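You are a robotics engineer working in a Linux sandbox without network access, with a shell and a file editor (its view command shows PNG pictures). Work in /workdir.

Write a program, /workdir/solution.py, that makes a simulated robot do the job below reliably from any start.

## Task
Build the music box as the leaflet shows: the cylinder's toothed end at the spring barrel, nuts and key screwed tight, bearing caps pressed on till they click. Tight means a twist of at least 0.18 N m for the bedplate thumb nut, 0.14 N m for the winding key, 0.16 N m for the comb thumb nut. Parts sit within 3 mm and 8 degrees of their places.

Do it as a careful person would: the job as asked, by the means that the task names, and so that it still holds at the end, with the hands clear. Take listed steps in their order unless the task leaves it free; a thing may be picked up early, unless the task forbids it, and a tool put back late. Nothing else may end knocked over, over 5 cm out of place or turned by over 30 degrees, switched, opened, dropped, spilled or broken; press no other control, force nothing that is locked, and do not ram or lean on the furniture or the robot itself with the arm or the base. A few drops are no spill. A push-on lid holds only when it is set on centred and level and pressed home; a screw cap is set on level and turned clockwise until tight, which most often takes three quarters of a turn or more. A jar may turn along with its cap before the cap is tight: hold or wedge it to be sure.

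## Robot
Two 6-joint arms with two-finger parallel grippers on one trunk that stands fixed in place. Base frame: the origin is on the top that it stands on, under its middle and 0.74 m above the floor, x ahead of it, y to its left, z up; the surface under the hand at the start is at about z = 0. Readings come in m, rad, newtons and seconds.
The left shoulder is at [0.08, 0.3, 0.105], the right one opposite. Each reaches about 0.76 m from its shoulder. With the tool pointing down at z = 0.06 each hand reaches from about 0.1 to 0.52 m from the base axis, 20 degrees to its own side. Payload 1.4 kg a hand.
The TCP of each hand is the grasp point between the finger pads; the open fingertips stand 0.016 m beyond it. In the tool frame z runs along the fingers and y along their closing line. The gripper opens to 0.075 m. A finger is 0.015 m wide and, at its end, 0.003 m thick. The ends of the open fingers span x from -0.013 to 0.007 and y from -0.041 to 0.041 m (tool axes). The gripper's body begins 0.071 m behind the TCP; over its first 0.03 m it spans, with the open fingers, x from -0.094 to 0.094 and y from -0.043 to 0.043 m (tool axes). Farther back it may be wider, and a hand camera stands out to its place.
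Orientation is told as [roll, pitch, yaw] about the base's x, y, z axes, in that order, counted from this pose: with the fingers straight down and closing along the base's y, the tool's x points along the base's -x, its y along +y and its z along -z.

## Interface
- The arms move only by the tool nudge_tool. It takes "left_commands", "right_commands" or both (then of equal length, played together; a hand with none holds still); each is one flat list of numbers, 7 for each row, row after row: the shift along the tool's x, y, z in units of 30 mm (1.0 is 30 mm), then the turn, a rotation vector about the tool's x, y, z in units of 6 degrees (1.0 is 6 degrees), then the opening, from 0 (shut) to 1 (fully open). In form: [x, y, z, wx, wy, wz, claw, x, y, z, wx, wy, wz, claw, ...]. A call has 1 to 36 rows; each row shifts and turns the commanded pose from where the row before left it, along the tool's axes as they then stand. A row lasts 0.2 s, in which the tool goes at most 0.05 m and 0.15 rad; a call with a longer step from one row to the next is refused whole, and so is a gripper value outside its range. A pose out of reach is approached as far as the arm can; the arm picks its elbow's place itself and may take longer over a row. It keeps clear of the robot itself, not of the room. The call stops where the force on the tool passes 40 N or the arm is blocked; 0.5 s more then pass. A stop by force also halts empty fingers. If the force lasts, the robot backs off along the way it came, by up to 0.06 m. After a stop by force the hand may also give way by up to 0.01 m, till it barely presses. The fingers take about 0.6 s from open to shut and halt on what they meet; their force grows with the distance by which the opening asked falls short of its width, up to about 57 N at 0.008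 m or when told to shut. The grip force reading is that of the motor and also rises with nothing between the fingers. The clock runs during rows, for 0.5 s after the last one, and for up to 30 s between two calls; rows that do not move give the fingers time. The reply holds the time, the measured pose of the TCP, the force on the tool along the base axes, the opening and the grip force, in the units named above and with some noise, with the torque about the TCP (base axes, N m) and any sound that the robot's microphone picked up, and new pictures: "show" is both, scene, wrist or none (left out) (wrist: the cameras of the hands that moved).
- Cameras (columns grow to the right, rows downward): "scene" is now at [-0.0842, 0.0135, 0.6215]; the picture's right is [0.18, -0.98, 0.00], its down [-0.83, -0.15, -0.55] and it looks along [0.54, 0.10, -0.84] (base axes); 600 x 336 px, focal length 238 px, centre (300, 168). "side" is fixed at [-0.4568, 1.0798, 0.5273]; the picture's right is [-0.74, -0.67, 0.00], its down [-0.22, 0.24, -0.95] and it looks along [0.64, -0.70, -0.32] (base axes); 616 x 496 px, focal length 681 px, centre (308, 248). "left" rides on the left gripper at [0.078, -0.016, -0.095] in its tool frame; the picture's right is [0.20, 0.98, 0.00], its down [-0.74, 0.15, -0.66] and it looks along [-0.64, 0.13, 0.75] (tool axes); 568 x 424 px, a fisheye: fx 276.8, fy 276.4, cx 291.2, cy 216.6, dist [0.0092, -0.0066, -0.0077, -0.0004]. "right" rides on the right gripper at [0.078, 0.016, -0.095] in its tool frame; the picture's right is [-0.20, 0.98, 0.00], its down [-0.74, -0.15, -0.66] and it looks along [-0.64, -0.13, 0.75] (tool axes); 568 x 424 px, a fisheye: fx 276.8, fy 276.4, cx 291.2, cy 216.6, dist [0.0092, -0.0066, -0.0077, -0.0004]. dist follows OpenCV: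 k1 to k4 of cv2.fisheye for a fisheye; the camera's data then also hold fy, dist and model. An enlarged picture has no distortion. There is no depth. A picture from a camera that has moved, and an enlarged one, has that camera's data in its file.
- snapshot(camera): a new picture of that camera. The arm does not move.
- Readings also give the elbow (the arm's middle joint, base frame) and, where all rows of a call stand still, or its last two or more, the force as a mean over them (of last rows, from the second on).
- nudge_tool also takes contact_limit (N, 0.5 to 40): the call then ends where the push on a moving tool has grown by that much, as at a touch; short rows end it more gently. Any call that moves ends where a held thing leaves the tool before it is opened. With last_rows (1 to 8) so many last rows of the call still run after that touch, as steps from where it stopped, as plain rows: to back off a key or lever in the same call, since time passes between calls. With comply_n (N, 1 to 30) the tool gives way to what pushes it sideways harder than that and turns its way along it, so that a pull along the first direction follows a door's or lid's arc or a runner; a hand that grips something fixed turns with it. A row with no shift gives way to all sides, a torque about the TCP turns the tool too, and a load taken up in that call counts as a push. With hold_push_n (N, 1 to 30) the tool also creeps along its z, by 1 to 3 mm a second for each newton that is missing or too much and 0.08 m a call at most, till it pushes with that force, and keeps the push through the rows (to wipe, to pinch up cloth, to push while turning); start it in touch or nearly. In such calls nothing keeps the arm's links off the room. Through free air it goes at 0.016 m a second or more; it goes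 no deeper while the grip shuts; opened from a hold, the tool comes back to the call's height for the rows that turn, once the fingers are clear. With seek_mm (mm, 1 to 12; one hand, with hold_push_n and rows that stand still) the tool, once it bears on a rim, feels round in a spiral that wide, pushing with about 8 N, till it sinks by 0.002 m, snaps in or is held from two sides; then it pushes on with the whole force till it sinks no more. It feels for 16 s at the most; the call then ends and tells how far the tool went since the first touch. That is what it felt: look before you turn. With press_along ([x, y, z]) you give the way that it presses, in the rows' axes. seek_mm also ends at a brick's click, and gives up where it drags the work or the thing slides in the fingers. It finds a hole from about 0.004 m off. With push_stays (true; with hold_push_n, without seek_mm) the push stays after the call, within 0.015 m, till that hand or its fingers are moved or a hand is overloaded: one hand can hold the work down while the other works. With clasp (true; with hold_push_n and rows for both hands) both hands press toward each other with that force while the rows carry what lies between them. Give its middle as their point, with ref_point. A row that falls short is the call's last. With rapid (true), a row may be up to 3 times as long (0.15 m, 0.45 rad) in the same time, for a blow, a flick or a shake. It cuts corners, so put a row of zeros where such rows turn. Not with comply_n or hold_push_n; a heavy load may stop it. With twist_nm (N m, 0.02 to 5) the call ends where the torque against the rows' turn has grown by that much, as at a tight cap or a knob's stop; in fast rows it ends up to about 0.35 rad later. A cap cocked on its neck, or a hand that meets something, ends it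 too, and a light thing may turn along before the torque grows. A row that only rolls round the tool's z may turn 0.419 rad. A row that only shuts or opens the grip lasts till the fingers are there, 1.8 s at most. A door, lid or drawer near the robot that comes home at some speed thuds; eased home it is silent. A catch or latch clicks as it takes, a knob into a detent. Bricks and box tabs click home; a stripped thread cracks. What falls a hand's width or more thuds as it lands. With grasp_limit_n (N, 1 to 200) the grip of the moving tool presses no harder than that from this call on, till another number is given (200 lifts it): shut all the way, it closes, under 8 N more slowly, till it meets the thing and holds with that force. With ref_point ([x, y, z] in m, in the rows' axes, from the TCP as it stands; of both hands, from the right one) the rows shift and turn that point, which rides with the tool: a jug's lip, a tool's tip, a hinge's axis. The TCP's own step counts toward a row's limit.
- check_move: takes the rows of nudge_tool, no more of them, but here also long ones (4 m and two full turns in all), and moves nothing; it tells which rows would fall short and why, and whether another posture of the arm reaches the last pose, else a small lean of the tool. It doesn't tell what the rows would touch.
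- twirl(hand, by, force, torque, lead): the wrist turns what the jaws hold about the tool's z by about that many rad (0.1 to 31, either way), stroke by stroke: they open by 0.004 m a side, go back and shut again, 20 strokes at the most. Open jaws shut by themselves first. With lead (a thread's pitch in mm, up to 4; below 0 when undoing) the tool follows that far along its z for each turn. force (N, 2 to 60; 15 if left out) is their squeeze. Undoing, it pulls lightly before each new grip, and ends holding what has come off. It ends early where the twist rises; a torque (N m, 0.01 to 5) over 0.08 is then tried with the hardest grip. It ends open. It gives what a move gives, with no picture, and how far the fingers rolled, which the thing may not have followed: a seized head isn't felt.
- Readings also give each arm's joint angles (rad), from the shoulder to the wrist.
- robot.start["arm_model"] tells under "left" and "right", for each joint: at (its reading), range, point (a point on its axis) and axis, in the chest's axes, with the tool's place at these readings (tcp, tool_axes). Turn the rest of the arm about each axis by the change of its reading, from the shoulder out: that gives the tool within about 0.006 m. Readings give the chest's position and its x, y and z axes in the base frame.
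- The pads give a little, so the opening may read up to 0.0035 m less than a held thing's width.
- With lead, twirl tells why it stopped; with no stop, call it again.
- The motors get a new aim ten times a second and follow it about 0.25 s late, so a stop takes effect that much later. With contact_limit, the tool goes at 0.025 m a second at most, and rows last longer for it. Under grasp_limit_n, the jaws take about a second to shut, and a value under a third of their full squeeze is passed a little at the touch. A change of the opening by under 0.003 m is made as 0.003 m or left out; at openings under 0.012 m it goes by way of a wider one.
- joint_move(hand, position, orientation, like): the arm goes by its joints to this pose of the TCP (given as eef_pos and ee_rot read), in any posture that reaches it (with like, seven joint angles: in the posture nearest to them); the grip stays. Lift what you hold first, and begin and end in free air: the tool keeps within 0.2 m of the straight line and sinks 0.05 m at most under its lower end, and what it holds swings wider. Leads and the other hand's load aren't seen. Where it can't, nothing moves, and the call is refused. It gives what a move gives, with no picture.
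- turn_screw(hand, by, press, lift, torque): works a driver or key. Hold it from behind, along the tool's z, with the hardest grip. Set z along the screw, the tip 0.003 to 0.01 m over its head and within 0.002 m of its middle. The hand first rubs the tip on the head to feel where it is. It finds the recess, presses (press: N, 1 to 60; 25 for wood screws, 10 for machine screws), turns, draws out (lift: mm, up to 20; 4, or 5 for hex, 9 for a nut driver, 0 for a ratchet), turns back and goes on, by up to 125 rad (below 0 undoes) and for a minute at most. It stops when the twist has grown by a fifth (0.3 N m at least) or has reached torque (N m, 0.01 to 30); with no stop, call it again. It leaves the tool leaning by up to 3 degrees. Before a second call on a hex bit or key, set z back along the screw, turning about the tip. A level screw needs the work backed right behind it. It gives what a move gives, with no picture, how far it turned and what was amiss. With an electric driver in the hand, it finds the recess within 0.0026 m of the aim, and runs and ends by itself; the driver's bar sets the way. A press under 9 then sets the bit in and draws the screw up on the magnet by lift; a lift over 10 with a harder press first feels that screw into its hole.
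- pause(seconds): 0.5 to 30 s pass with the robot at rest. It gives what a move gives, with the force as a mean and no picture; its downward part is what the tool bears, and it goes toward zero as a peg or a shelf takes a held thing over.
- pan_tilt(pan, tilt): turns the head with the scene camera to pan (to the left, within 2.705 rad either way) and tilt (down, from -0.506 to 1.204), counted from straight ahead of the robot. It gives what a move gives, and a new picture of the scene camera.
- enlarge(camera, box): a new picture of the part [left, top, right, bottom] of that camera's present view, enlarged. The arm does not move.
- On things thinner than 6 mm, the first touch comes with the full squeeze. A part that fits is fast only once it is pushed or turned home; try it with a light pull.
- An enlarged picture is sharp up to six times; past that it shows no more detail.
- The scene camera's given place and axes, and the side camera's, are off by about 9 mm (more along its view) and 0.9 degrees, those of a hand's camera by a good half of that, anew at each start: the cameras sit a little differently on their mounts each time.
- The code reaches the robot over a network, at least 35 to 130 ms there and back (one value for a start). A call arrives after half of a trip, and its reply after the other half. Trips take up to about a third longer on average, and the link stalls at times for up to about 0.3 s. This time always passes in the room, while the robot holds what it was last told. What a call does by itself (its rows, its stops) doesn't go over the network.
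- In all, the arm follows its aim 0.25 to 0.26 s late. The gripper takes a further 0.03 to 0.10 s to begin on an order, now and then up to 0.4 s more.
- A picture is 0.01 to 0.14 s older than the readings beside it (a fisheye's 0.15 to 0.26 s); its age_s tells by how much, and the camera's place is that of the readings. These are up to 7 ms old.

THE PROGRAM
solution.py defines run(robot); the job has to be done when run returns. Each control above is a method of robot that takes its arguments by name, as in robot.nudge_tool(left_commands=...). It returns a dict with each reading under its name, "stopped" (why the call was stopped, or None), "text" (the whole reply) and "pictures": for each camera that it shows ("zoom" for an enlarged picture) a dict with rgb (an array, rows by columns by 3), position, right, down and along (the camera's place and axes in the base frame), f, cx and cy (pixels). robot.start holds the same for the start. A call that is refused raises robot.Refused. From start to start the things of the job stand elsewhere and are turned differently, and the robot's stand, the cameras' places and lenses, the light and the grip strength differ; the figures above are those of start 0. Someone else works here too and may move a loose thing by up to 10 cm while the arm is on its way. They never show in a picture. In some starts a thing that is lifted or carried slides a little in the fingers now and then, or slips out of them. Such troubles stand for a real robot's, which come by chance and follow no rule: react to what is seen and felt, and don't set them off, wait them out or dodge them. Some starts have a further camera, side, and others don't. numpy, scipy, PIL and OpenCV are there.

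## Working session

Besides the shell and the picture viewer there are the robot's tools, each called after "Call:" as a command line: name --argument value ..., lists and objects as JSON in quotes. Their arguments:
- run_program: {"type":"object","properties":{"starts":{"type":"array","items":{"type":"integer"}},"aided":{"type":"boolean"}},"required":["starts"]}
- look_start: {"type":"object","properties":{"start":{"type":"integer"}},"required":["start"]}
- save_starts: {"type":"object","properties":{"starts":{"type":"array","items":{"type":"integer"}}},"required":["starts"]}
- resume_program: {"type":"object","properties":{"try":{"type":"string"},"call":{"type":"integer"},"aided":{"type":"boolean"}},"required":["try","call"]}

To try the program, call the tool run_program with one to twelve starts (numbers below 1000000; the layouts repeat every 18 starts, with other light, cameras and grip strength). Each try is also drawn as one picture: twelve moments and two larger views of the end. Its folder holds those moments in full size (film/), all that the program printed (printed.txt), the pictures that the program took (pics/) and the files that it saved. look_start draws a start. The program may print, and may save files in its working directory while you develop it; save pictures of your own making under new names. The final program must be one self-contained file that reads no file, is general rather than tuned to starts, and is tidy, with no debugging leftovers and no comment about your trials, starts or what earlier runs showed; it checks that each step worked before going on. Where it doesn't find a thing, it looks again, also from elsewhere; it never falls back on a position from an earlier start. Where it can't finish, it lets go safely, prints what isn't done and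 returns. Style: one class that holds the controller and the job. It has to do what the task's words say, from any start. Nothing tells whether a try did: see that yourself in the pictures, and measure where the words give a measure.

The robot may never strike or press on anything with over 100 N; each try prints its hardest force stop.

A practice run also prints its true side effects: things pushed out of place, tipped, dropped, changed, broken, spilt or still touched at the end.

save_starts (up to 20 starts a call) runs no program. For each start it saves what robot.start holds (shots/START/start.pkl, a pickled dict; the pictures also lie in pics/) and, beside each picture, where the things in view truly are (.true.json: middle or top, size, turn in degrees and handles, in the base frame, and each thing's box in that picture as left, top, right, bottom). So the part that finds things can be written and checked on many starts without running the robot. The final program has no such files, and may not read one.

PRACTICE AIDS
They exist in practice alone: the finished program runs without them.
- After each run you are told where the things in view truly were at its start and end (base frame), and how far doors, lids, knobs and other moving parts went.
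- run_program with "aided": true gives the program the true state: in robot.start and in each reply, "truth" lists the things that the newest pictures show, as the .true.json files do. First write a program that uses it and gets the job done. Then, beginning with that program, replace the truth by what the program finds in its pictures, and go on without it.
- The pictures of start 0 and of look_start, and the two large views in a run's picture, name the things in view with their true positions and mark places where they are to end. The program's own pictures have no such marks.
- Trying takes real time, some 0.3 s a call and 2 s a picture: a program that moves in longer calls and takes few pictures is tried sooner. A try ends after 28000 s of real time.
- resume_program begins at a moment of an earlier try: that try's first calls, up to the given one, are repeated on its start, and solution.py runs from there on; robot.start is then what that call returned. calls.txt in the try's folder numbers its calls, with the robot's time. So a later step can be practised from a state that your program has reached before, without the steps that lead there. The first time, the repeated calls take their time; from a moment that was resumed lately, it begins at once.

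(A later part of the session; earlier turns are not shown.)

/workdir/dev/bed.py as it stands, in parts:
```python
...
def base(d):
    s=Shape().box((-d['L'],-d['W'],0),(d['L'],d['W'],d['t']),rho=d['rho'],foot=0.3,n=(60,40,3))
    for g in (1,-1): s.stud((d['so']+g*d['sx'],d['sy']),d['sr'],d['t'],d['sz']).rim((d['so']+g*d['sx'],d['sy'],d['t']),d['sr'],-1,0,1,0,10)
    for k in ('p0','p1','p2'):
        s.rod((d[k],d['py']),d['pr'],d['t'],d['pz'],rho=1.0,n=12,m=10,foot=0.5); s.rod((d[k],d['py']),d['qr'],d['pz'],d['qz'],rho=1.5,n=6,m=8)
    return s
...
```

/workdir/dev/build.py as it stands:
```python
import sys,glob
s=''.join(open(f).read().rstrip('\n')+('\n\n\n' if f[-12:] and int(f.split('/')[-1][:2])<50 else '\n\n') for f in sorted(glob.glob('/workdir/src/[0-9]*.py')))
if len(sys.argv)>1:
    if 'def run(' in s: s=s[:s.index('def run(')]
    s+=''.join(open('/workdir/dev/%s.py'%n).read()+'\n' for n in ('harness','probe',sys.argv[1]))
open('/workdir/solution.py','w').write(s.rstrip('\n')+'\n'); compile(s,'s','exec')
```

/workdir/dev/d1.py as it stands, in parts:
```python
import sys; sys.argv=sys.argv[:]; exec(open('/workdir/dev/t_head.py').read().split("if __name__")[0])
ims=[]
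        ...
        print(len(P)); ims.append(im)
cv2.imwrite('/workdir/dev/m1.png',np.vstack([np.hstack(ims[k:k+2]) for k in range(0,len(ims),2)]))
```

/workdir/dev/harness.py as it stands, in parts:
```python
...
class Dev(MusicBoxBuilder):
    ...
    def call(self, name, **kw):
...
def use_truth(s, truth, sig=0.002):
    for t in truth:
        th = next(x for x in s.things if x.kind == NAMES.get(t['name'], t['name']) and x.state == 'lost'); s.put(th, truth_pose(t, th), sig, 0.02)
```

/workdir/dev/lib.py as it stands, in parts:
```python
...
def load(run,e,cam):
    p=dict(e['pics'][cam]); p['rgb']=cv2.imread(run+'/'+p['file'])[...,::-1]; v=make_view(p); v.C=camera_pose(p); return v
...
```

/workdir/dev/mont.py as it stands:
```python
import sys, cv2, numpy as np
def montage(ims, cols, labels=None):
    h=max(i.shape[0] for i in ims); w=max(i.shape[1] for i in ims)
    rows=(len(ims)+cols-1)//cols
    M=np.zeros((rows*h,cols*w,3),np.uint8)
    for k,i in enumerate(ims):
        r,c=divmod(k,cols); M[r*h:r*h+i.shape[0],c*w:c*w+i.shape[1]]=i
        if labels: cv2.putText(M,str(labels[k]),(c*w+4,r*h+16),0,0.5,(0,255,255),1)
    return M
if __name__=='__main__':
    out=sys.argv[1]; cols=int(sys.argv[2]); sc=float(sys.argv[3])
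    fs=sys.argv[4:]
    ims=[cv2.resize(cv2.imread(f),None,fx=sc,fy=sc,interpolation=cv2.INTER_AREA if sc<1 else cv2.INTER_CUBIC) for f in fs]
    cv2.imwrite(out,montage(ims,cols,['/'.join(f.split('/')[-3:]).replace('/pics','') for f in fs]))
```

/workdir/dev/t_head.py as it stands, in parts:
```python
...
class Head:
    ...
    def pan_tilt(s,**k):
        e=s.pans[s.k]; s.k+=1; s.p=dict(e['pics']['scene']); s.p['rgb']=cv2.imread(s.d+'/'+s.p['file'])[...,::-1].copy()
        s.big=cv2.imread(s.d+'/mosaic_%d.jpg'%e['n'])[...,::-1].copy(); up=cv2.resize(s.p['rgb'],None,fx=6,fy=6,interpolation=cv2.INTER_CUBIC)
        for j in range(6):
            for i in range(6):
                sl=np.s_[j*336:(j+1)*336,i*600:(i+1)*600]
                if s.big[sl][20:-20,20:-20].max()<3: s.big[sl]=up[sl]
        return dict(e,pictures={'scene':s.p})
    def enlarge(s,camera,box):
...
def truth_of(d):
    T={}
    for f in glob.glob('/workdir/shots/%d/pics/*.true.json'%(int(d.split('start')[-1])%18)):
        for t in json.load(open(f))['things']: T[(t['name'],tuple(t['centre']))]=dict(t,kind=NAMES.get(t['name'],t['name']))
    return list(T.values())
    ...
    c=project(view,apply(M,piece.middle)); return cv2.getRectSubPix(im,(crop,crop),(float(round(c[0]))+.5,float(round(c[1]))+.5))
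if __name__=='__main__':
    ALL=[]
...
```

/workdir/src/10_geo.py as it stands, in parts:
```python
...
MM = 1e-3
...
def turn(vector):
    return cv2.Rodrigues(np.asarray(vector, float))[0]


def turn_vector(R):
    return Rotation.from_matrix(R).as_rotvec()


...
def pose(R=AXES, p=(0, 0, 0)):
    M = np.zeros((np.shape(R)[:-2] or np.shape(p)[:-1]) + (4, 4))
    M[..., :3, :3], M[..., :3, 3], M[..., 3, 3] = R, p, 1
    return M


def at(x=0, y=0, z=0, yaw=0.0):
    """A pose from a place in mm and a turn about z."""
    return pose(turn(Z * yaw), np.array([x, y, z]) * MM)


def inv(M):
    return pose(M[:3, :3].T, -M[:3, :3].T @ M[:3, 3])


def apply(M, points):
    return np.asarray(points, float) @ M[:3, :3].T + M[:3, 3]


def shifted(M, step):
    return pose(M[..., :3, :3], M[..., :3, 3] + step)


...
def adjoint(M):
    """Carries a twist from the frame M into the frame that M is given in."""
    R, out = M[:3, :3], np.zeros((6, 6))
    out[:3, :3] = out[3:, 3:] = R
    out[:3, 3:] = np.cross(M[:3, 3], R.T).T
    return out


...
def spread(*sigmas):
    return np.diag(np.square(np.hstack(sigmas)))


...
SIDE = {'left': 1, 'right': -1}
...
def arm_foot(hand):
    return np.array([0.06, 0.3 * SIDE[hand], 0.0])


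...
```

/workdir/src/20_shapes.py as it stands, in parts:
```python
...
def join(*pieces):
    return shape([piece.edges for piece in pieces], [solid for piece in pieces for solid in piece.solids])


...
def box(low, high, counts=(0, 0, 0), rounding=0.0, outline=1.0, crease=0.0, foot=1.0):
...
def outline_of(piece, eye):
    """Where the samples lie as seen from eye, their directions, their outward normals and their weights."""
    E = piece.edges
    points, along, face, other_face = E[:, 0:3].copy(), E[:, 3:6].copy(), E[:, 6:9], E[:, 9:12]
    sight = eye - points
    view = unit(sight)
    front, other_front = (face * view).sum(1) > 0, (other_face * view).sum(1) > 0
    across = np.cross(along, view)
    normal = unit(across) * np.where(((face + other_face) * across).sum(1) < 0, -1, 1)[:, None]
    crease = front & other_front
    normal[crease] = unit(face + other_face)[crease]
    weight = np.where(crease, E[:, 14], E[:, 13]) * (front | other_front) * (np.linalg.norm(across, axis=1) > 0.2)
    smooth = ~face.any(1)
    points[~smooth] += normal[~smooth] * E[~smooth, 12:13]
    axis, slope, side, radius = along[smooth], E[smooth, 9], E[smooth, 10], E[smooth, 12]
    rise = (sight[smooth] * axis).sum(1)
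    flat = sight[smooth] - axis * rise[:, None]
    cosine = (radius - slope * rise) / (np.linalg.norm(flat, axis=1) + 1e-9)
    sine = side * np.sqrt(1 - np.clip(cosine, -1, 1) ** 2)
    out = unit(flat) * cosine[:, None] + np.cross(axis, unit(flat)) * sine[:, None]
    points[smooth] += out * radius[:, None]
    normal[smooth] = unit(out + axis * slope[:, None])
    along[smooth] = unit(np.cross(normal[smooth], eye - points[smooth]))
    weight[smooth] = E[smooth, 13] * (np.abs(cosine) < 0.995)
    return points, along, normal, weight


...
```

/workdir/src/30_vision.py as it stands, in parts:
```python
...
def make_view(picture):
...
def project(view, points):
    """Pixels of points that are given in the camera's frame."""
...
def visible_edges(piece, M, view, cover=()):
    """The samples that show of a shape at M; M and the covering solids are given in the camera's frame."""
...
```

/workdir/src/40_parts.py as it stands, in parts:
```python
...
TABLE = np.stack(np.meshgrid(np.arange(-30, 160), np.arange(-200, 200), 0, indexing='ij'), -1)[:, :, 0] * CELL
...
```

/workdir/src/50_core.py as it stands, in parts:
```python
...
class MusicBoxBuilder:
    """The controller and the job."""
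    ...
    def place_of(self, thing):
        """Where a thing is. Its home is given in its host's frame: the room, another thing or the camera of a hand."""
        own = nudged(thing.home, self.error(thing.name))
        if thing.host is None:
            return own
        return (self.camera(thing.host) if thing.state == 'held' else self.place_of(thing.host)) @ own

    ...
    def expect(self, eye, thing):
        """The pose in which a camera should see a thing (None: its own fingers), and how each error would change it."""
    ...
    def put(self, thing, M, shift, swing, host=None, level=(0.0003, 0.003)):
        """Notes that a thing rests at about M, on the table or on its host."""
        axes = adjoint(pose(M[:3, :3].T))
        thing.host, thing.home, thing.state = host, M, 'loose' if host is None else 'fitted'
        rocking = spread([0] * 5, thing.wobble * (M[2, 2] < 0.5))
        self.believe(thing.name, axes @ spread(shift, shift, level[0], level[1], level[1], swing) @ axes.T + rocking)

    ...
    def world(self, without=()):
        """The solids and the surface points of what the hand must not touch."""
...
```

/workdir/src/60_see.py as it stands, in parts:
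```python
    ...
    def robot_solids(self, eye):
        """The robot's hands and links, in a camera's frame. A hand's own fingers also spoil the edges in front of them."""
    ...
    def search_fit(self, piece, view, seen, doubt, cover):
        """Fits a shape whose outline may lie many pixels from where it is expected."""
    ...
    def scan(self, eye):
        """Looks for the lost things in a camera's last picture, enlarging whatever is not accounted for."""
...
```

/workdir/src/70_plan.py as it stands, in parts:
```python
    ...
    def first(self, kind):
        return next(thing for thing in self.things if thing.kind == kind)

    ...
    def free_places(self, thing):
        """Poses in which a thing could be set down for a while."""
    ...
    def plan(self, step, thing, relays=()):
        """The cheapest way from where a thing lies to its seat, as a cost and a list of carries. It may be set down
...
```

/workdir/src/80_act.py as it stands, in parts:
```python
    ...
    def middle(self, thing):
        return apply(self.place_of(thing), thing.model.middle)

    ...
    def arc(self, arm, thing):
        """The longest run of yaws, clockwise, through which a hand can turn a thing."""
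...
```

```bash
cd /workdir && ls -d runs/039* && cat runs/039*/trace.txt | cut -c1-150 | head -120
```

```text
runs/039_start116
[9]   see s base#0 0.77 n276 s1.5 [-1.8 -1.4  3.  29.8 -8.7  0. ]
[9] FOUND scene base#0 0.58 [28.55 32.92]
[26]   see s governor#4 0.90 n91 s1.6 [ -0.8  -0.8   2.3 -12.5  17.6  -0. ]
[26] FOUND scene governor#4 0.59 [13.54 26.37]
[26]   see s comb nut#10 0.81 n77 s0.5 [  1.5  -1.1  -2.8  -2.3 -10.6  -0. ]
[26] FOUND scene comb nut#10 0.71 [ 23.82 -19.23]
[26]   see s small bell#16 0.89 n90 s0.6 [ 1.6 -0.  -2.5 -1.9 -5.1 -0. ]
[26] FOUND scene small bell#16 0.55 [28.68  3.16]
[26]   see s middle bell#15 0.88 n90 s0.6 [ 1.8  0.5 -3.6 -2.7  1.2 -0. ]
[26] FOUND scene middle bell#15 0.67 [21.99 11.64]
[26]   see s comb nut#13 0.91 n79 s0.3 [ 3.8 -0.3 -4.4  3.1 -1.1  0. ]
[26] FOUND scene comb nut#13 0.80 [43.6  -0.62]
[26]   see s fan#6 0.85 n101 s0.9 [ 2.8 -1.6 -5.3 10.8  2.4  0. ]
[26] FOUND scene fan#6 0.72 [ 22.96 -13.88]
[26]   see s key#7 0.74 n131 s1.6 [ 0.6  3.8 -5.2  3.6 59.8  0.2]
[26] FOUND scene key#7 0.61 [-2.17 46.41]
[26]   see s large bell#14 0.85 n90 s0.5 [ 3.1 -0.6 -5.1 -0.7  0.8  0. ]
[26] FOUND scene large bell#14 0.69 [27.64 -4.43]
[26]   see s comb#3 0.96 n113 s0.9 [  4.5  -0.6  -4.5  -0.8 -21.9  -0. ]
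[26] FOUND scene comb#3 0.73 [52.69 -2.81]
[26]   see s cylinder#2 0.61 n116 s1.8 [  0.7   0.   -0.9 -12.2  -3.7   0. ]
[26] FOUND scene cylinder#2 0.44 [36.64  6.89]
[29]   see l fingers 0.97 n237 s0.8 [-3.4 -1.7  1.3  2.3  0.8 -3. ]
[29]   see l base#0 0.93 n284 s1.0 [ 6.  -0.8 -4.1 -7.1 21.7 18.3]
[29]   see l bedplate#1 0.76 n321 s1.0 [-1.4 -2.3  1.3 -4.4 -4.8  0. ]
[29] FOUND left bedplate#1 0.67 [37.19 71.17]
[46]   see l bedplate nut#8 0.85 n79 s0.3 [ 0.3  0.3 -0.3  1.1  1.2  0. ]
[46] FOUND left bedplate nut#8 0.61 [32.28 52.21]
[46]   see l bedplate nut#11 0.78 n79 s0.3 [ 0.2  0.5 -0.4  4.2 -2.  -0. ]
[46] FOUND left bedplate nut#11 0.64 [27.41 63.26]
[46]   see l cap#9 0.96 n74 s1.1 [-0.6 -2.3  1.2  7.6 -2.8  0. ]
[46] FOUND left cap#9 0.87 [23.   76.03]
[46]   see l cap#12 0.99 n73 s1.4 [ 0.  -1.6  1.9  5.  -4.   0. ]
[46] FOUND left cap#12 0.87 [10.97 49.46]
[47]   see l fingers 0.93 n126 s0.4 [-0.1 -0.   0.   0.4 -0.4 -2.3]
[47]   see l base#0 0.88 n298 s0.6 [-0.4 -0.7  0.6 -0.2  0.4  0.1]
[61]   see l fingers 0.93 n126 s0.2 [-0.   0.  -0.   0.1  0.1 -1.4]
[61]   see l base#0 0.94 n274 s0.9 [ 0.5 -1.5 -0.1 -3.5 -3.2 -0.3]
[72]   see l fingers 0.96 n239 s0.3 [ 0.  -0.  -0.1  0.8 -0.7  0.7]
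[72]   see l base#0 0.93 n315 s1.1 [-0.5 -1.1 -0.7 -2.8  2.1 -2.2]
[91]   see l fingers 0.94 n126 s0.4 [ 0.  -0.1  0.1  0.5 -0.5 -1. ]
[91]   see l base#0 0.90 n292 s0.5 [ 0.6  0.1  0.3 -0.5 -2.4  0.7]
[100]   see l barrel#5 0.98 n92 s0.7 [-0.   2.  -0.7  4.2 -1.4 -0. ]
[100] FOUND left barrel#5 0.65 [17.26 80.55]
[101]   see l fingers 0.94 n126 s0.3 [-0.  -0.   0.   0.2 -0.9 -0.9]
[101]   see l base#0 0.93 n287 s0.5 [-0.1 -0.5 -0.2 -1.6  1.  -1. ]
[105]   see r fingers 0.94 n238 s1.5 [-3.1 -2.   0.1  4.  12.8 -0.2]
[105]   see r base#0 0.86 n296 s1.7 [ 21.9  -6.8   4.3  13.8   8.1 -81. ]
[105] SURVEY True []
[105] errors [ -2.03  -0.89  -5.57 -14.24  -2.17 -25.19] [-10.24  -0.32  -0.19   0.89  -0.88   0.21] [ 0.36  0.83  3.84 -1.04  1.76 -3.46]
[105] errors [ 9.77  3.57  1.29  4.48 23.69 59.18] [-2.69  1.18  0.18 -0.45  0.14  1.48] [-1.47  0.85  3.12 -1.65 -1.17 -8.3 ]
[105] CHECKPOINT surveyed clock 75.0 real 124
```

```bash
cd /workdir && cat dev/t_base.py; cat > dev/t_plan.py <<'E'
import sys,os,pickle,json,glob,time; os.makedirs('/tmp/rp',exist_ok=True); os.chdir('/tmp/rp'); exec(open('/workdir/dev/t_head.py').read().split("if __name__")[0])
class R: pass
def setup(n):
    r=R(); r.start=pickle.load(open('/workdir/shots/%d/start.pkl'%n,'rb')); s=MusicBoxBuilder(r)
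    f='/workdir/shots/%d/base.pkl'%n
    if not os.path.exists(f):
        s.head.view=make_view(r.start['pictures']['scene']); s.lost=lambda: []; s.scan(s.head); B=s.place_of(s.base)
        pickle.dump(B,open(f,'wb')); s=MusicBoxBuilder(r)
    B=pickle.load(open(f,'rb')); s.put(s.base,at(*(B[:2,3]/MM),6,np.arctan2(B[1,0],B[0,0])),0.01,0.02)
    s.table_map=1.0*((TABLE[...,0]>0)&(TABLE[...,0]<0.68)&(TABLE[...,1]>-0.55)&(TABLE[...,1]<0.85))
    use_truth(s,truth_of('start%d'%n)); return s
def lean(G): return np.degrees(np.arccos(np.clip(-G[2,2],-1,1)))
if __name__=='__main__':
  for n in map(int,sys.argv[1:]):
    s=setup(n); o=[]; t=time.time()
    for st in s.steps:
        things=[x for x in s.things if x.kind==st.kind and x.state=='loose']
        if not things: o.append(st.kind+' UNKNOWN'); continue
        plans=[(*s.plan(st,x),x) for x in things]
        if min(p[0] for p in plans)>10: plans=[(*s.plan(st,x,s.free_places(x)),x) for x in things]
        cost,c,th=min(plans,key=lambda p:p[0]); p=s.middle(th)
        s.put(th,shifted(st.seat,Z*st.stop*bool(st.torque)),0.001,0.01,s.first(st.host))
        w='%s %s%.0f'%(st.kind.replace('bedplate nut','Bn').replace('comb nut','Cn').replace(' bell','')[:4],''.join(x.arm.name[0] for x in c),cost)
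        if cost>22: w=w.upper()+'(%.2f,%.2f)'%tuple(p[:2])
        if st.torque: w+='/%.1f'%(0.1*max(len(s.arc(a,th))-1 for a in s.arms.values()))
        s.put(th,st.seat,0.001,0.01,s.first(st.host)); o.append(w)
    print(n,'(%.2f,%.2f)'%tuple(s.place_of(s.base)[:2,3]),'%.0fs'%(time.time()-t),', '.join(o),flush=True)
E
(python3 dev/t_plan.py 0 1 2 3 4 5 6 7 8 > /tmp/o1 2>&1 & python3 dev/t_plan.py 9 10 11 12 13 14 15 16 17 > /tmp/o2 2>&1; wait; cat /tmp/o1 /tmp/o2)
```

```text
import sys,os,pickle,json,time,glob; os.chdir('/tmp'); exec(open('/workdir/solution.py').read())
class R: pass
for d in sorted(glob.glob('/workdir/shots/*'),key=lambda d:int(d.split('/')[-1])):
    r=R(); r.start=pickle.load(open(d+'/start.pkl','rb')); s=MusicBoxBuilder(r); s.head.view=make_view(r.start['pictures']['scene']); s.lost=lambda:[]
    Q=[]; old=s.try_spot
    def ts(*a): f=old(*a); Q.append('%s %.2f/%.2f'%(a[2].kind[:2],f.quality,f.share)); return f
    s.try_spot=ts; t=time.time(); s.scan(s.head)
    T=[t for t in json.load(open(d+'/pics/000_scene.true.json'))['things'] if t['name']=='bedplate']
    f=lambda th: '-' if th.state=='lost' else '%s %.0f'%(s.place_of(th)[:2,3],np.degrees(np.arctan2(*s.place_of(th)[1::-1,0])))
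    print(d.split('/')[-1],'%.1fs'%(time.time()-t),f(s.base),f(s.bedplate),[(t['centre'][:2],t['yaw']) for t in T],Q)
0 (0.40,0.09) 3s bedp l4, Bn l4/3.8, Bn l4/3.8, cyli r6, cap l4, CAP INF(0.12,0.36), comb l8, Cn l5/3.8, Cn r5/3.6, gove r6, barr l4, fan r5, key rl13/3.8, larg rl14, midd l5, smal r7
1 (0.39,-0.12) 3s bedp l6, Bn l4/3.8, Bn r5/3.8, cyli r6, cap r5, cap lr9, comb r6, Cn r5/3.8, Cn r6/3.8, gove r4, barr l5, fan r5, key llr19/2.6, larg r5, midd r5, smal r5
2 (0.39,0.28) 4s bedp l5, Bn l4/3.8, Bn l4/3.8, CYLI INF(0.54,-0.00), cap l4, cap l5, comb l4, Cn l5/3.8, Cn l9/3.8, gove l5, barr l5, fan l5, key ll12/3.8, larg l7, midd l5, smal rl13
3 (0.40,0.30) 2s bedp l10, Bn l4/3.8, Bn l4/3.8, cyli l5, cap l4, cap l4, comb l5, Cn l4/3.8, Cn l9/3.8, gove l4, barr l5, fan rl10, key ll12/3.8, larg l7, MIDD INF(0.66,-0.07), smal l5
4 (0.40,0.30) 4s bedp l5, Bn l4/3.8, Bn l4/3.8, CYLI INF(0.63,0.03), cap l4, cap l4, comb rl10, Cn l4/3.8, Cn rl9/3.8, gove rl9, barr l5, fan l5, key lll17/3.8, larg l5, midd l5, smal l5
Traceback (most recent call last):
  File "/workdir/dev/t_plan.py", line 15, in <module>
    s=setup(n); o=[]; t=time.time()
  File "/workdir/dev/t_plan.py", line 7, in setup
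    s.head.view=make_view(r.start['pictures']['scene']); s.lost=lambda: []; s.scan(s.head); B=s.place_of(s.base)
                                                                                              ~~~~~~~~~~^^^^^^^^
  File "solution.py", line 806, in place_of
  File "solution.py", line 785, in error
KeyError: ('base', 0)
9 (0.39,-0.02) 2s bedp l5, Bn l4/3.8, Bn l6/3.8, cyli r7, cap l4, cap l7, comb r5, Cn r5/3.2, Cn r5/3.6, gove r5, barr l5, fan r5, key ll13/3.2, larg r7, midd r6, smal r5
10 (0.35,-0.06) 5s bedp l5, Bn l4/3.8, Bn l6/3.8, cyli rr8, cap l4, cap r7, COMB INF(0.57,-0.52), Cn r5/3.8, Cn r5/3.8, gove r4, barr l5, fan r5, key lll16/3.4, larg l6, midd r5, smal r6
11 (0.41,0.18) 2s bedp l4, Bn l4/3.8, Bn l4/3.8, cyli l6, cap l4, cap l5, comb rl9, Cn l4/3.8, Cn l5/3.8, gove l5, barr l5, FAN INF(0.50,-0.01), key ll12/3.8, larg l6, midd l5, smal l8
12 (0.40,0.28) 3s bedp l5, Bn l4/3.8, Bn l4/3.8, cyli l5, cap l4, cap l4, comb l4, Cn l6/3.8, Cn rl9/3.8, gove rl9, barr l5, fan l5, key lll17/3.8, larg l5, midd l5, smal l5
13 (0.41,0.10) 2s bedp l4, Bn l4/3.8, Bn l4/3.8, cyli r6, cap l4, cap l5, comb r7, Cn r7/3.8, Cn r6/3.6, gove r8, barr l4, fan r6, key lll16/3.8, larg rl10, midd r9, smal l6
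14 (0.40,0.09) 2s bedp ll10, Bn l4/3.8, Bn l5/3.8, cyli r7, cap l4, cap l5, comb l4, Cn r7/3.8, Cn r5/3.6, gove r6, barr l4, fan r6, key ll17/3.8, larg rl10, midd r8, smal r7
15 (0.41,0.27) 2s bedp l9, Bn l4/3.8, Bn l4/3.8, cyli l5, cap l4, cap ll10, comb l5, Cn l6/3.8, Cn l9/3.8, gove l5, barr l5, fan l6, key ll15/3.8, larg l5, midd l5, smal l5
16 (0.28,0.23) 2s bedp l5, Bn l4/1.4, Bn l4/3.8, cyli l4, cap l5, cap l5, comb l4, Cn l5/3.8, Cn l7/3.8, gove rl11, barr l4, fan r6, KEY INF(0.13,0.37)/3.8, larg l4, midd l8, smal l4
17 (0.29,0.27) 2s bedp l6, Bn l4/3.8, Bn l4/3.8, cyli l4, cap l4, cap l5, comb l5, Cn l5/3.8, Cn l5/3.8, gove l4, barr l4, fan l5, key ll13/3.8, larg l5, midd l7, smal l5
```

```bash
cd /workdir && cat > /tmp/b.py <<'E'
import sys; exec(open('/workdir/dev/t_head.py').read().split("if __name__")[0])
for n in range(9):
    r=Head('/workdir/runs/038_start%d'%(108+n)); s=MusicBoxBuilder(r); s.lost=lambda: []
    for k in range(2): s.call('pan_tilt'); s.scan(s.head)
    B=s.place_of(s.base); f='/workdir/shots/%d/base.pkl'%n
    print(n,B[:2,3],np.degrees(np.arctan2(B[1,0],B[0,0])),pickle.load(open(f,'rb'))[:2,3] if os.path.exists(f) else None); pickle.dump(B,open(f,'wb'))
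E
python3 /tmp/b.py; python3 dev/t_plan.py 5 6 7 8
cat > dev/t_map.py <<'E'
import sys; exec(open('/workdir/dev/t_plan.py').read().split("if __name__=='__main__':\n  for n")[0])
ims=[]
for n in map(int,sys.argv[1:]):
    s=setup(n); K=420; im=np.full((int(.85*K),int(1.5*K),3),235,np.uint8); px=lambda P: np.c_[(0.88-P[:,1])*K,(0.75-P[:,0])*K].astype(np.int32)
    for piece in s.world():
        P=apply(piece.place,piece.model.points); P=P[P[:,2]<0.2]
        for p in px(P): cv2.circle(im,tuple(map(int,p)),1,(90,90,90),-1)
    for h in SIDE:
        for r in (0.46,0.6): cv2.circle(im,tuple(map(int,px(arm_foot(h)[None])[0])),int(r*K),(200,150,150),1)
    for t in s.things[2:]:
        if t.state!='lost': cv2.putText(im,t.kind.replace('bedplate nut','Bn').replace('comb nut','Cn')[:3],tuple(map(int,px(s.middle(t)[None])[0]+[8,-6])),0,0.35,(0,0,200),1)
    cv2.putText(im,str(n),(5,20),0,0.7,(0,0,0),2); ims.append(im)
cv2.imwrite('/workdir/dev/m1.png',np.vstack([np.hstack(ims[k:k+3]) for k in range(0,len(ims),3)]))
E
python3 dev/t_map.py 0 2 3 4 10 11 16 1 8
```

```text
0 [0.39 0.08] -89.55020477074684 [0.4  0.09]
1 [ 0.4  -0.13] -90.59440751649102 [ 0.39 -0.12]
2 [0.39 0.28] -90.15039043883068 [0.39 0.28]
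3 [0.4  0.28] -90.44393431768734 [0.4 0.3]
4 [0.39 0.28] -89.73707213432759 [0.4 0.3]
5 [0.4  0.34] -89.70418842292688 None
6 [0.4  0.22] -90.57559682186579 None
7 [ 0.39 -0.03] -91.09622200062002 None
8 [0.29 0.34] -89.7823415547618 None
5 (0.40,0.34) 2s bedp l6, Bn l4/3.8, Bn l4/3.8, cyli l5, cap l4, cap l5, comb rl11, Cn l4/3.8, Cn l5/3.8, gove l4, barr l8, fan l7, key lll16/3.8, larg l5, midd l5, smal l5
6 (0.40,0.22) 3s bedp l4, Bn l4/3.8, Bn l4/3.8, CYLI INF(0.61,-0.06), cap l4, cap l5, comb l5, Cn l6/3.8, Cn r8/3.8, gove l5, barr l5, fan l5, key ll12/3.8, larg l5, midd l5, smal l5
7 (0.39,-0.03) 4s bedp ll12, Bn l4/3.8, Bn l6/3.8, CYLI INF(0.57,-0.27), cap l4, cap l7, comb lr8, Cn r5/3.2, Cn r5/3.8, gove r5, barr l5, fan r5, key lll16/3.2, larg r7, midd r6, smal r5
8 (0.29,0.34) 3s BEDP INF(0.38,0.71), Bn l4/3.8, Bn l4/1.7, cyli l4, cap l4, cap l6, COMB INF(0.54,-0.03), Cn l5/3.8, Cn l6/3.8, gove rl18, barr l6, fan l5, key lll18/3.8, larg l5, midd l4, smal l4
```

View /workdir/dev/m1.png

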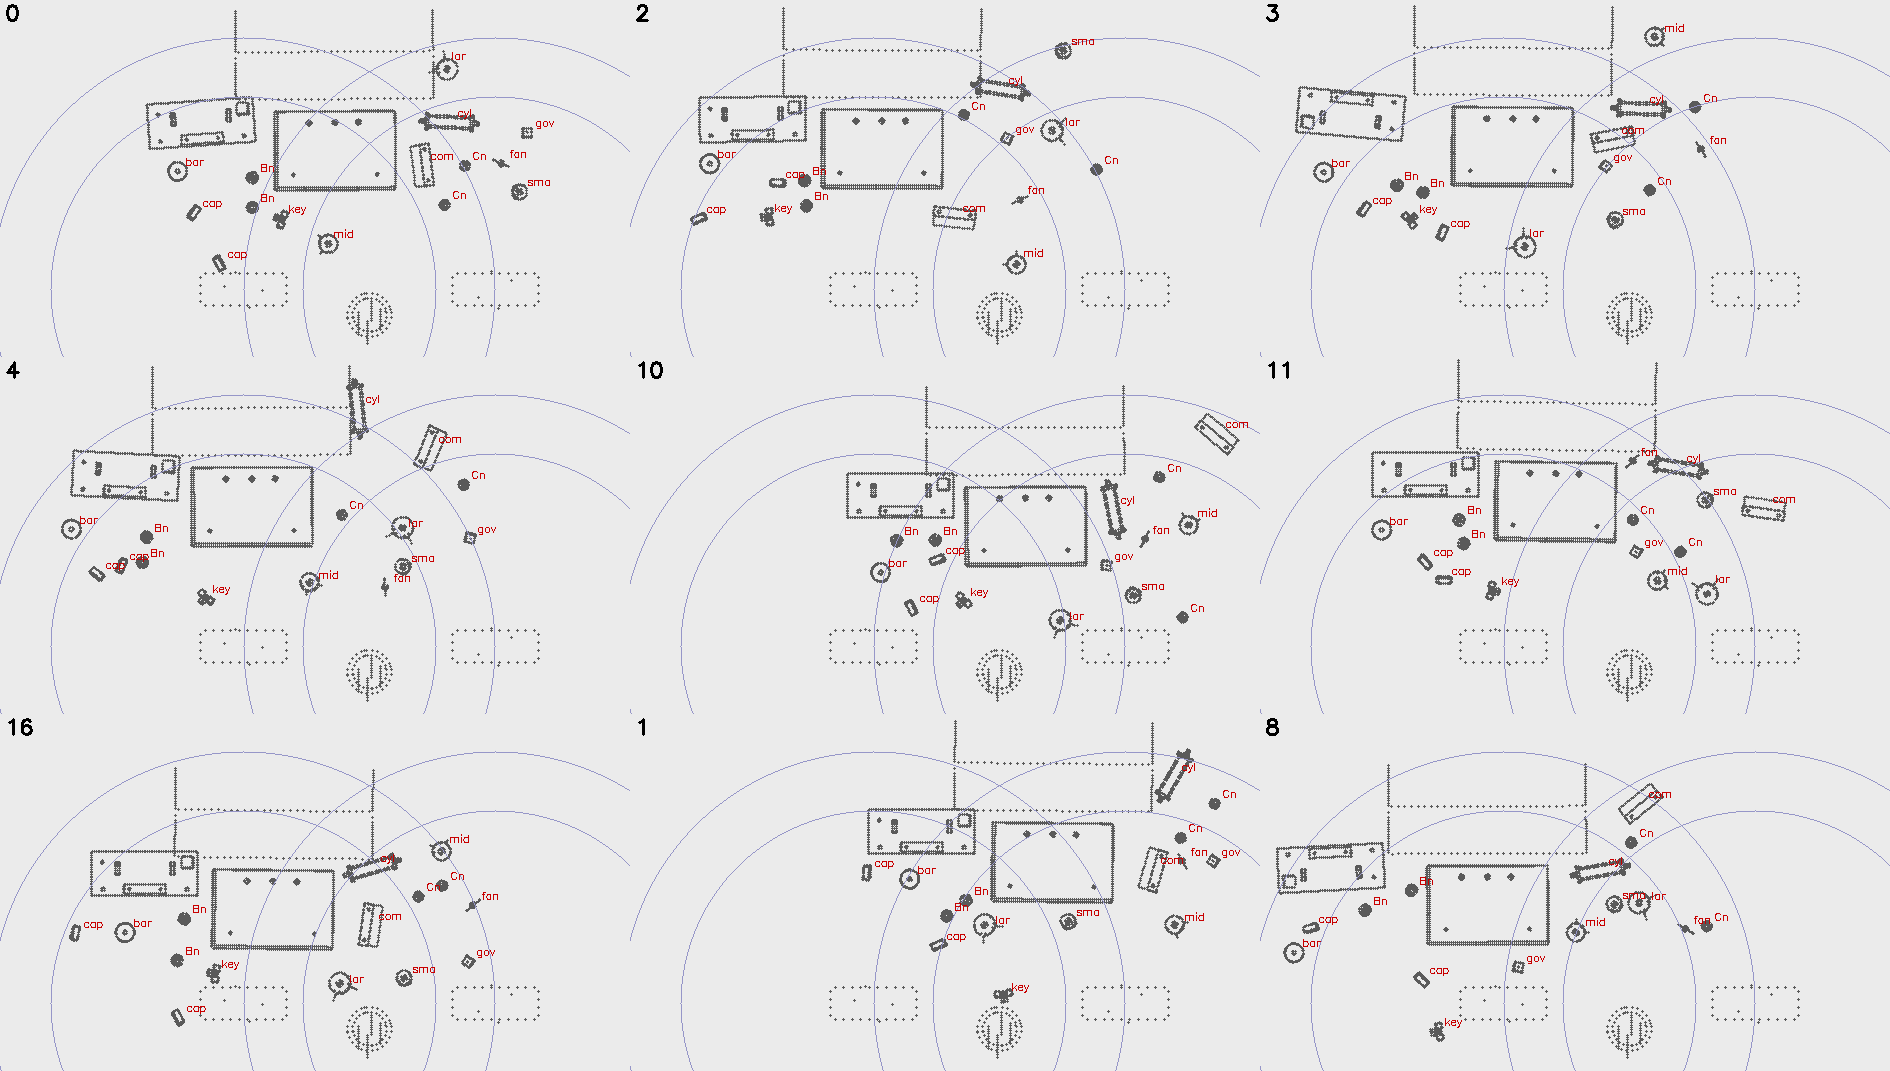

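```bash
cd /workdir && sed -i 's/    cosine = (radius - slope \* rise) \/ (np.linalg.norm(flat, axis=1) + 1e-9)/    cosine = np.clip((radius - slope * rise) \/ (np.linalg.norm(flat, axis=1) + 1e-9), -1, 1)/; s/    sine = side \* np.sqrt(1 - np.clip(cosine, -1, 1) \*\* 2)/    sine = side * np.sqrt(1 - cosine ** 2)/' src/20_shapes.py && grep -n "cosine" src/20_shapes.py && python3 dev/build.py x_g && ls shots/*/pics/*side.png | head -20 && python3 dev/mont.py dev/m1.png 3 1 $(ls shots/{0,1,2,3,4,5,6,7,8,9,10,11}/pics/*side.png 2>/dev/null | head -6)
```

```text
107:    cosine = np.clip((radius - slope * rise) / (np.linalg.norm(flat, axis=1) + 1e-9), -1, 1)
108:    sine = side * np.sqrt(1 - cosine ** 2)
109:    out = unit(flat) * cosine[:, None] + np.cross(axis, unit(flat)) * sine[:, None]
113:    weight[smooth] = E[smooth, 13] * (np.abs(cosine) < 0.995)
shots/0/pics/000_side.png
shots/1/pics/000_side.png
shots/10/pics/000_side.png
shots/1001/pics/000_side.png
shots/10010/pics/000_side.png
shots/11/pics/000_side.png
shots/11011/pics/000_side.png
shots/12/pics/000_side.png
shots/12012/pics/000_side.png
shots/13/pics/000_side.png
shots/14/pics/000_side.png
shots/15/pics/000_side.png
shots/16/pics/000_side.png
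shots/17/pics/000_side.png
shots/2/pics/000_side.png
shots/2002/pics/000_side.png
shots/3/pics/000_side.png
shots/3003/pics/000_side.png
shots/4/pics/000_side.png
shots/4004/pics/000_side.png
```

View /workdir/dev/m1.png

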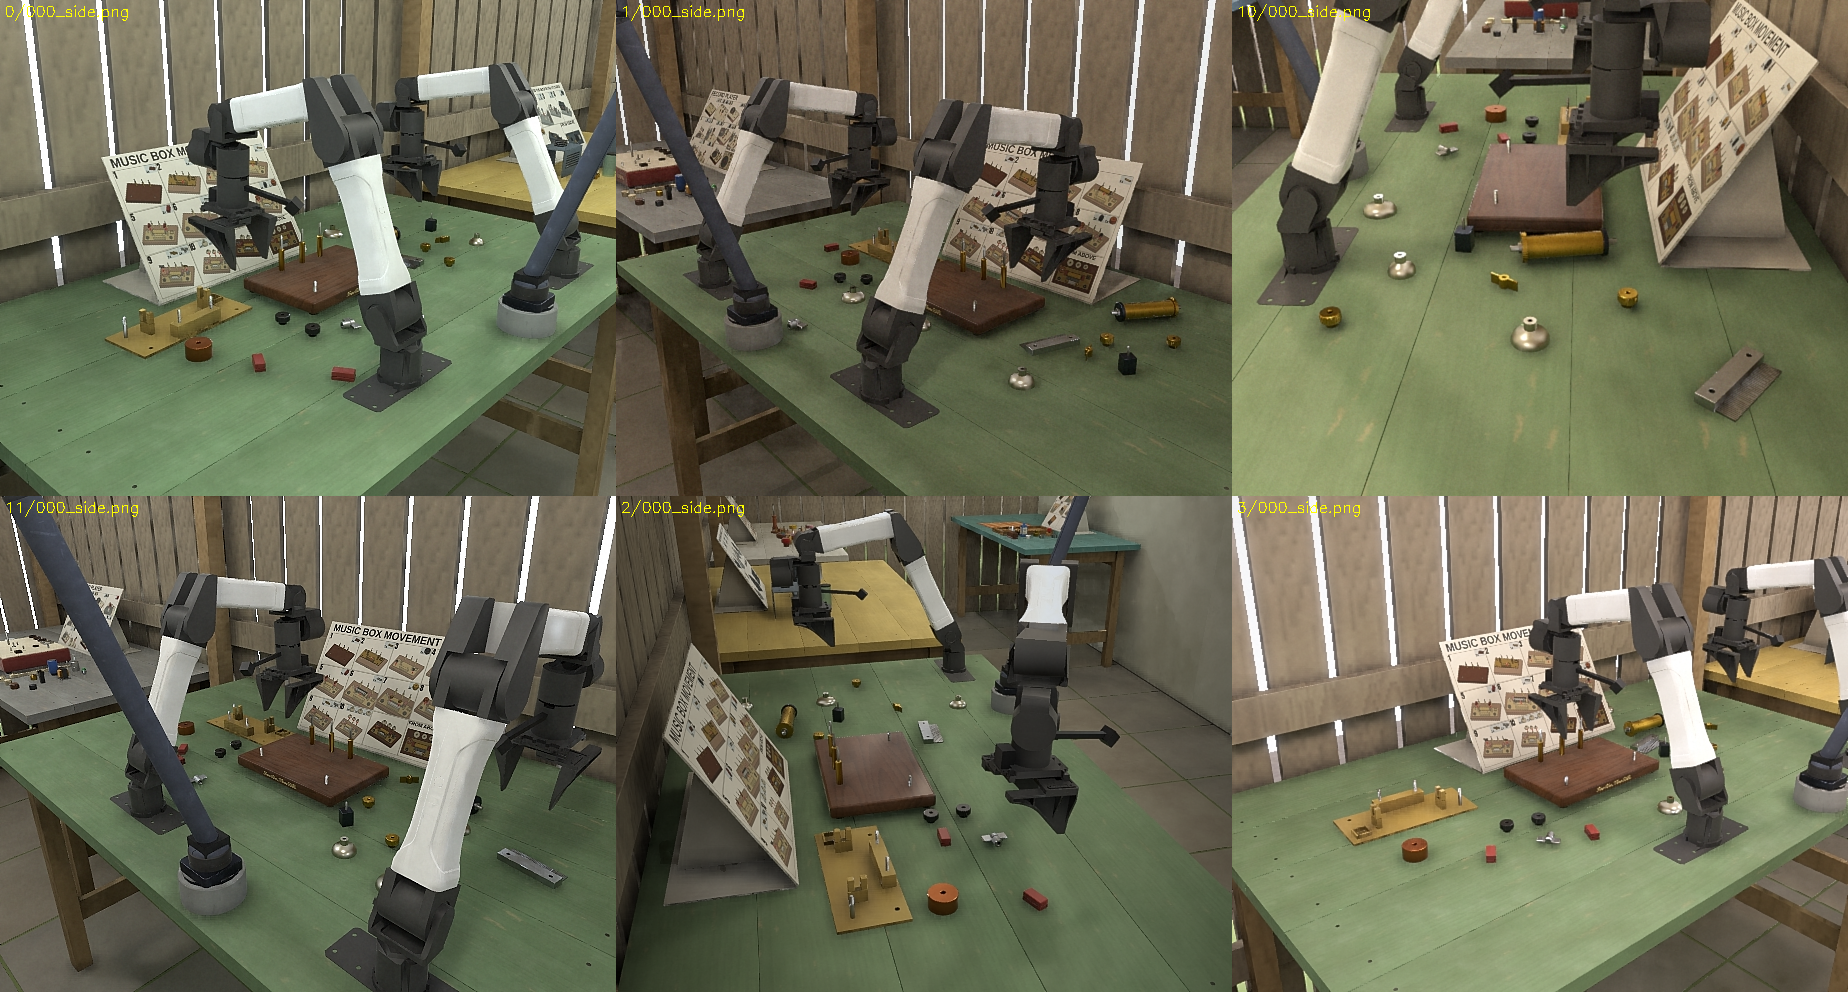

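```bash
cd /workdir && cat > dev/d3.py <<'E'
import sys; exec(open('/workdir/dev/t_head.py').read().split("if __name__")[0])
from scipy.optimize import least_squares
r=Head('/workdir/runs/038_start109'); s=MusicBoxBuilder(r); s.lost=lambda: []
for k in range(2): s.call('pan_tilt'); s.scan(s.head)
px=np.array([(112.7,39.3),(270.7,5.3),(290,102),(168.7,146)]); B=s.expect(s.head,s.base)[0]
def C(p): return apply(at(p[0],p[1],-6,p[5])@pose(turn(-p[2]*X)),np.array([(-p[3]/2,0,p[4]),(p[3]/2,0,p[4]),(p[3]/2,0,0),(-p[3]/2,0,0)])*MM)
o=least_squares(lambda p:(project(s.head.view,apply(B,C(p)))-px).ravel(),[0,160,0.5,420,300,0]); print(o.x,o.fun)
W,H,L=o.x[3],o.x[4],o.x[2]
ims=[]
for n in range(9):
    r=Head('/workdir/runs/038_start%d'%(108+n)); s=MusicBoxBuilder(r); s.lost=lambda: []
    for k in range(2):
        s.call('pan_tilt'); s.scan(s.head); best=None
        piece=box((-W/2,0,0),(W/2,2,H),(40,0,30))
        E=s.expect(s.head,s.base)[0]@at(0,175,-6)@pose(turn(-L*X)); ax=adjoint(pose(turn(L*X)))
        f=s.search_fit(piece,s.head.view,E,ax@spread(0.02,0.03,0.003,0.03,0.01,0.03)@ax.T,s.robot_solids(s.head))
        M=inv(s.expect(s.head,s.base)[0])@f.pose; print(n,k,'%.2f %d'%(f.share,f.count),M[:3,3]*1e3,turn_vector(M[:3,:3]))
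        im=np.ascontiguousarray(s.head.view.rgb[...,::-1]).copy()
        for u,v in visible_edges(piece,f.pose,s.head.view).pixels: cv2.circle(im,(int(u),int(v)),1,(255,0,255),-1)
        if k==(n in (1,7)): ims.append(im)
cv2.imwrite('/workdir/dev/m1.png',np.vstack([np.hstack(ims[k:k+3]) for k in range(0,9,3)]))
E
python3 dev/d3.py
```

```text
[-17.47 173.33   0.38 422.06 300.1    0.04] [-0.03  0.91 -0.34 -0.91  0.48  0.91 -0.01 -0.97]
0 0 0.56 140 [-57.69 158.    -2.03] [-0.39 -0.    0.02]
0 1 0.49 140 [ -4.35 159.91  -1.89] [-0.39 -0.    0.01]
1 0 0.86 125 [-19.57 169.95  -4.08] [-0.4  -0.01  0.07]
1 1 0.85 139 [-17.77 169.48  -3.25] [-0.41 -0.01  0.06]
2 0 0.54 140 [ 16.05 154.81  -2.03] [-0.37  0.01 -0.  ]
2 1 0.54 105 [  7.33 156.27  -1.86] [-0.39  0.   -0.01]
3 0 0.87 140 [ 50.7  148.14  -0.4 ] [-0.41 -0.01 -0.  ]
3 1 0.86 125 [ 52.39 147.62  -1.81] [-0.4  -0.01 -0.  ]
4 0 0.87 135 [-71.52 170.99  -1.67] [-0.41 -0.   -0.03]
4 1 0.86 97 [-68.67 168.54  -0.84] [-0.39  0.01 -0.01]
5 0 0.72 120 [-13.21 148.22  -2.74] [-0.37  0.01  0.01]
5 1 0.88 85 [-17.66 144.55   0.15] [-0.4 -0.   0. ]
6 0 0.86 140 [-16.07 159.71  -3.19] [-0.42  0.   -0.05]
6 1 0.85 129 [-14.79 159.11  -3.16] [-0.41  0.   -0.05]
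7 0 0.79 140 [-55.76 190.03  -5.83] [-0.42  0.    0.  ]
7 1 0.80 140 [-56.06 188.9   -4.32] [-0.43  0.   -0.01]
8 0 0.49 140 [ 15.87 183.53  -6.13] [-0.39 -0.01  0.02]
8 1 0.58 92 [ -5.35 179.4   -0.95] [-0.39 -0.01  0.02]
```

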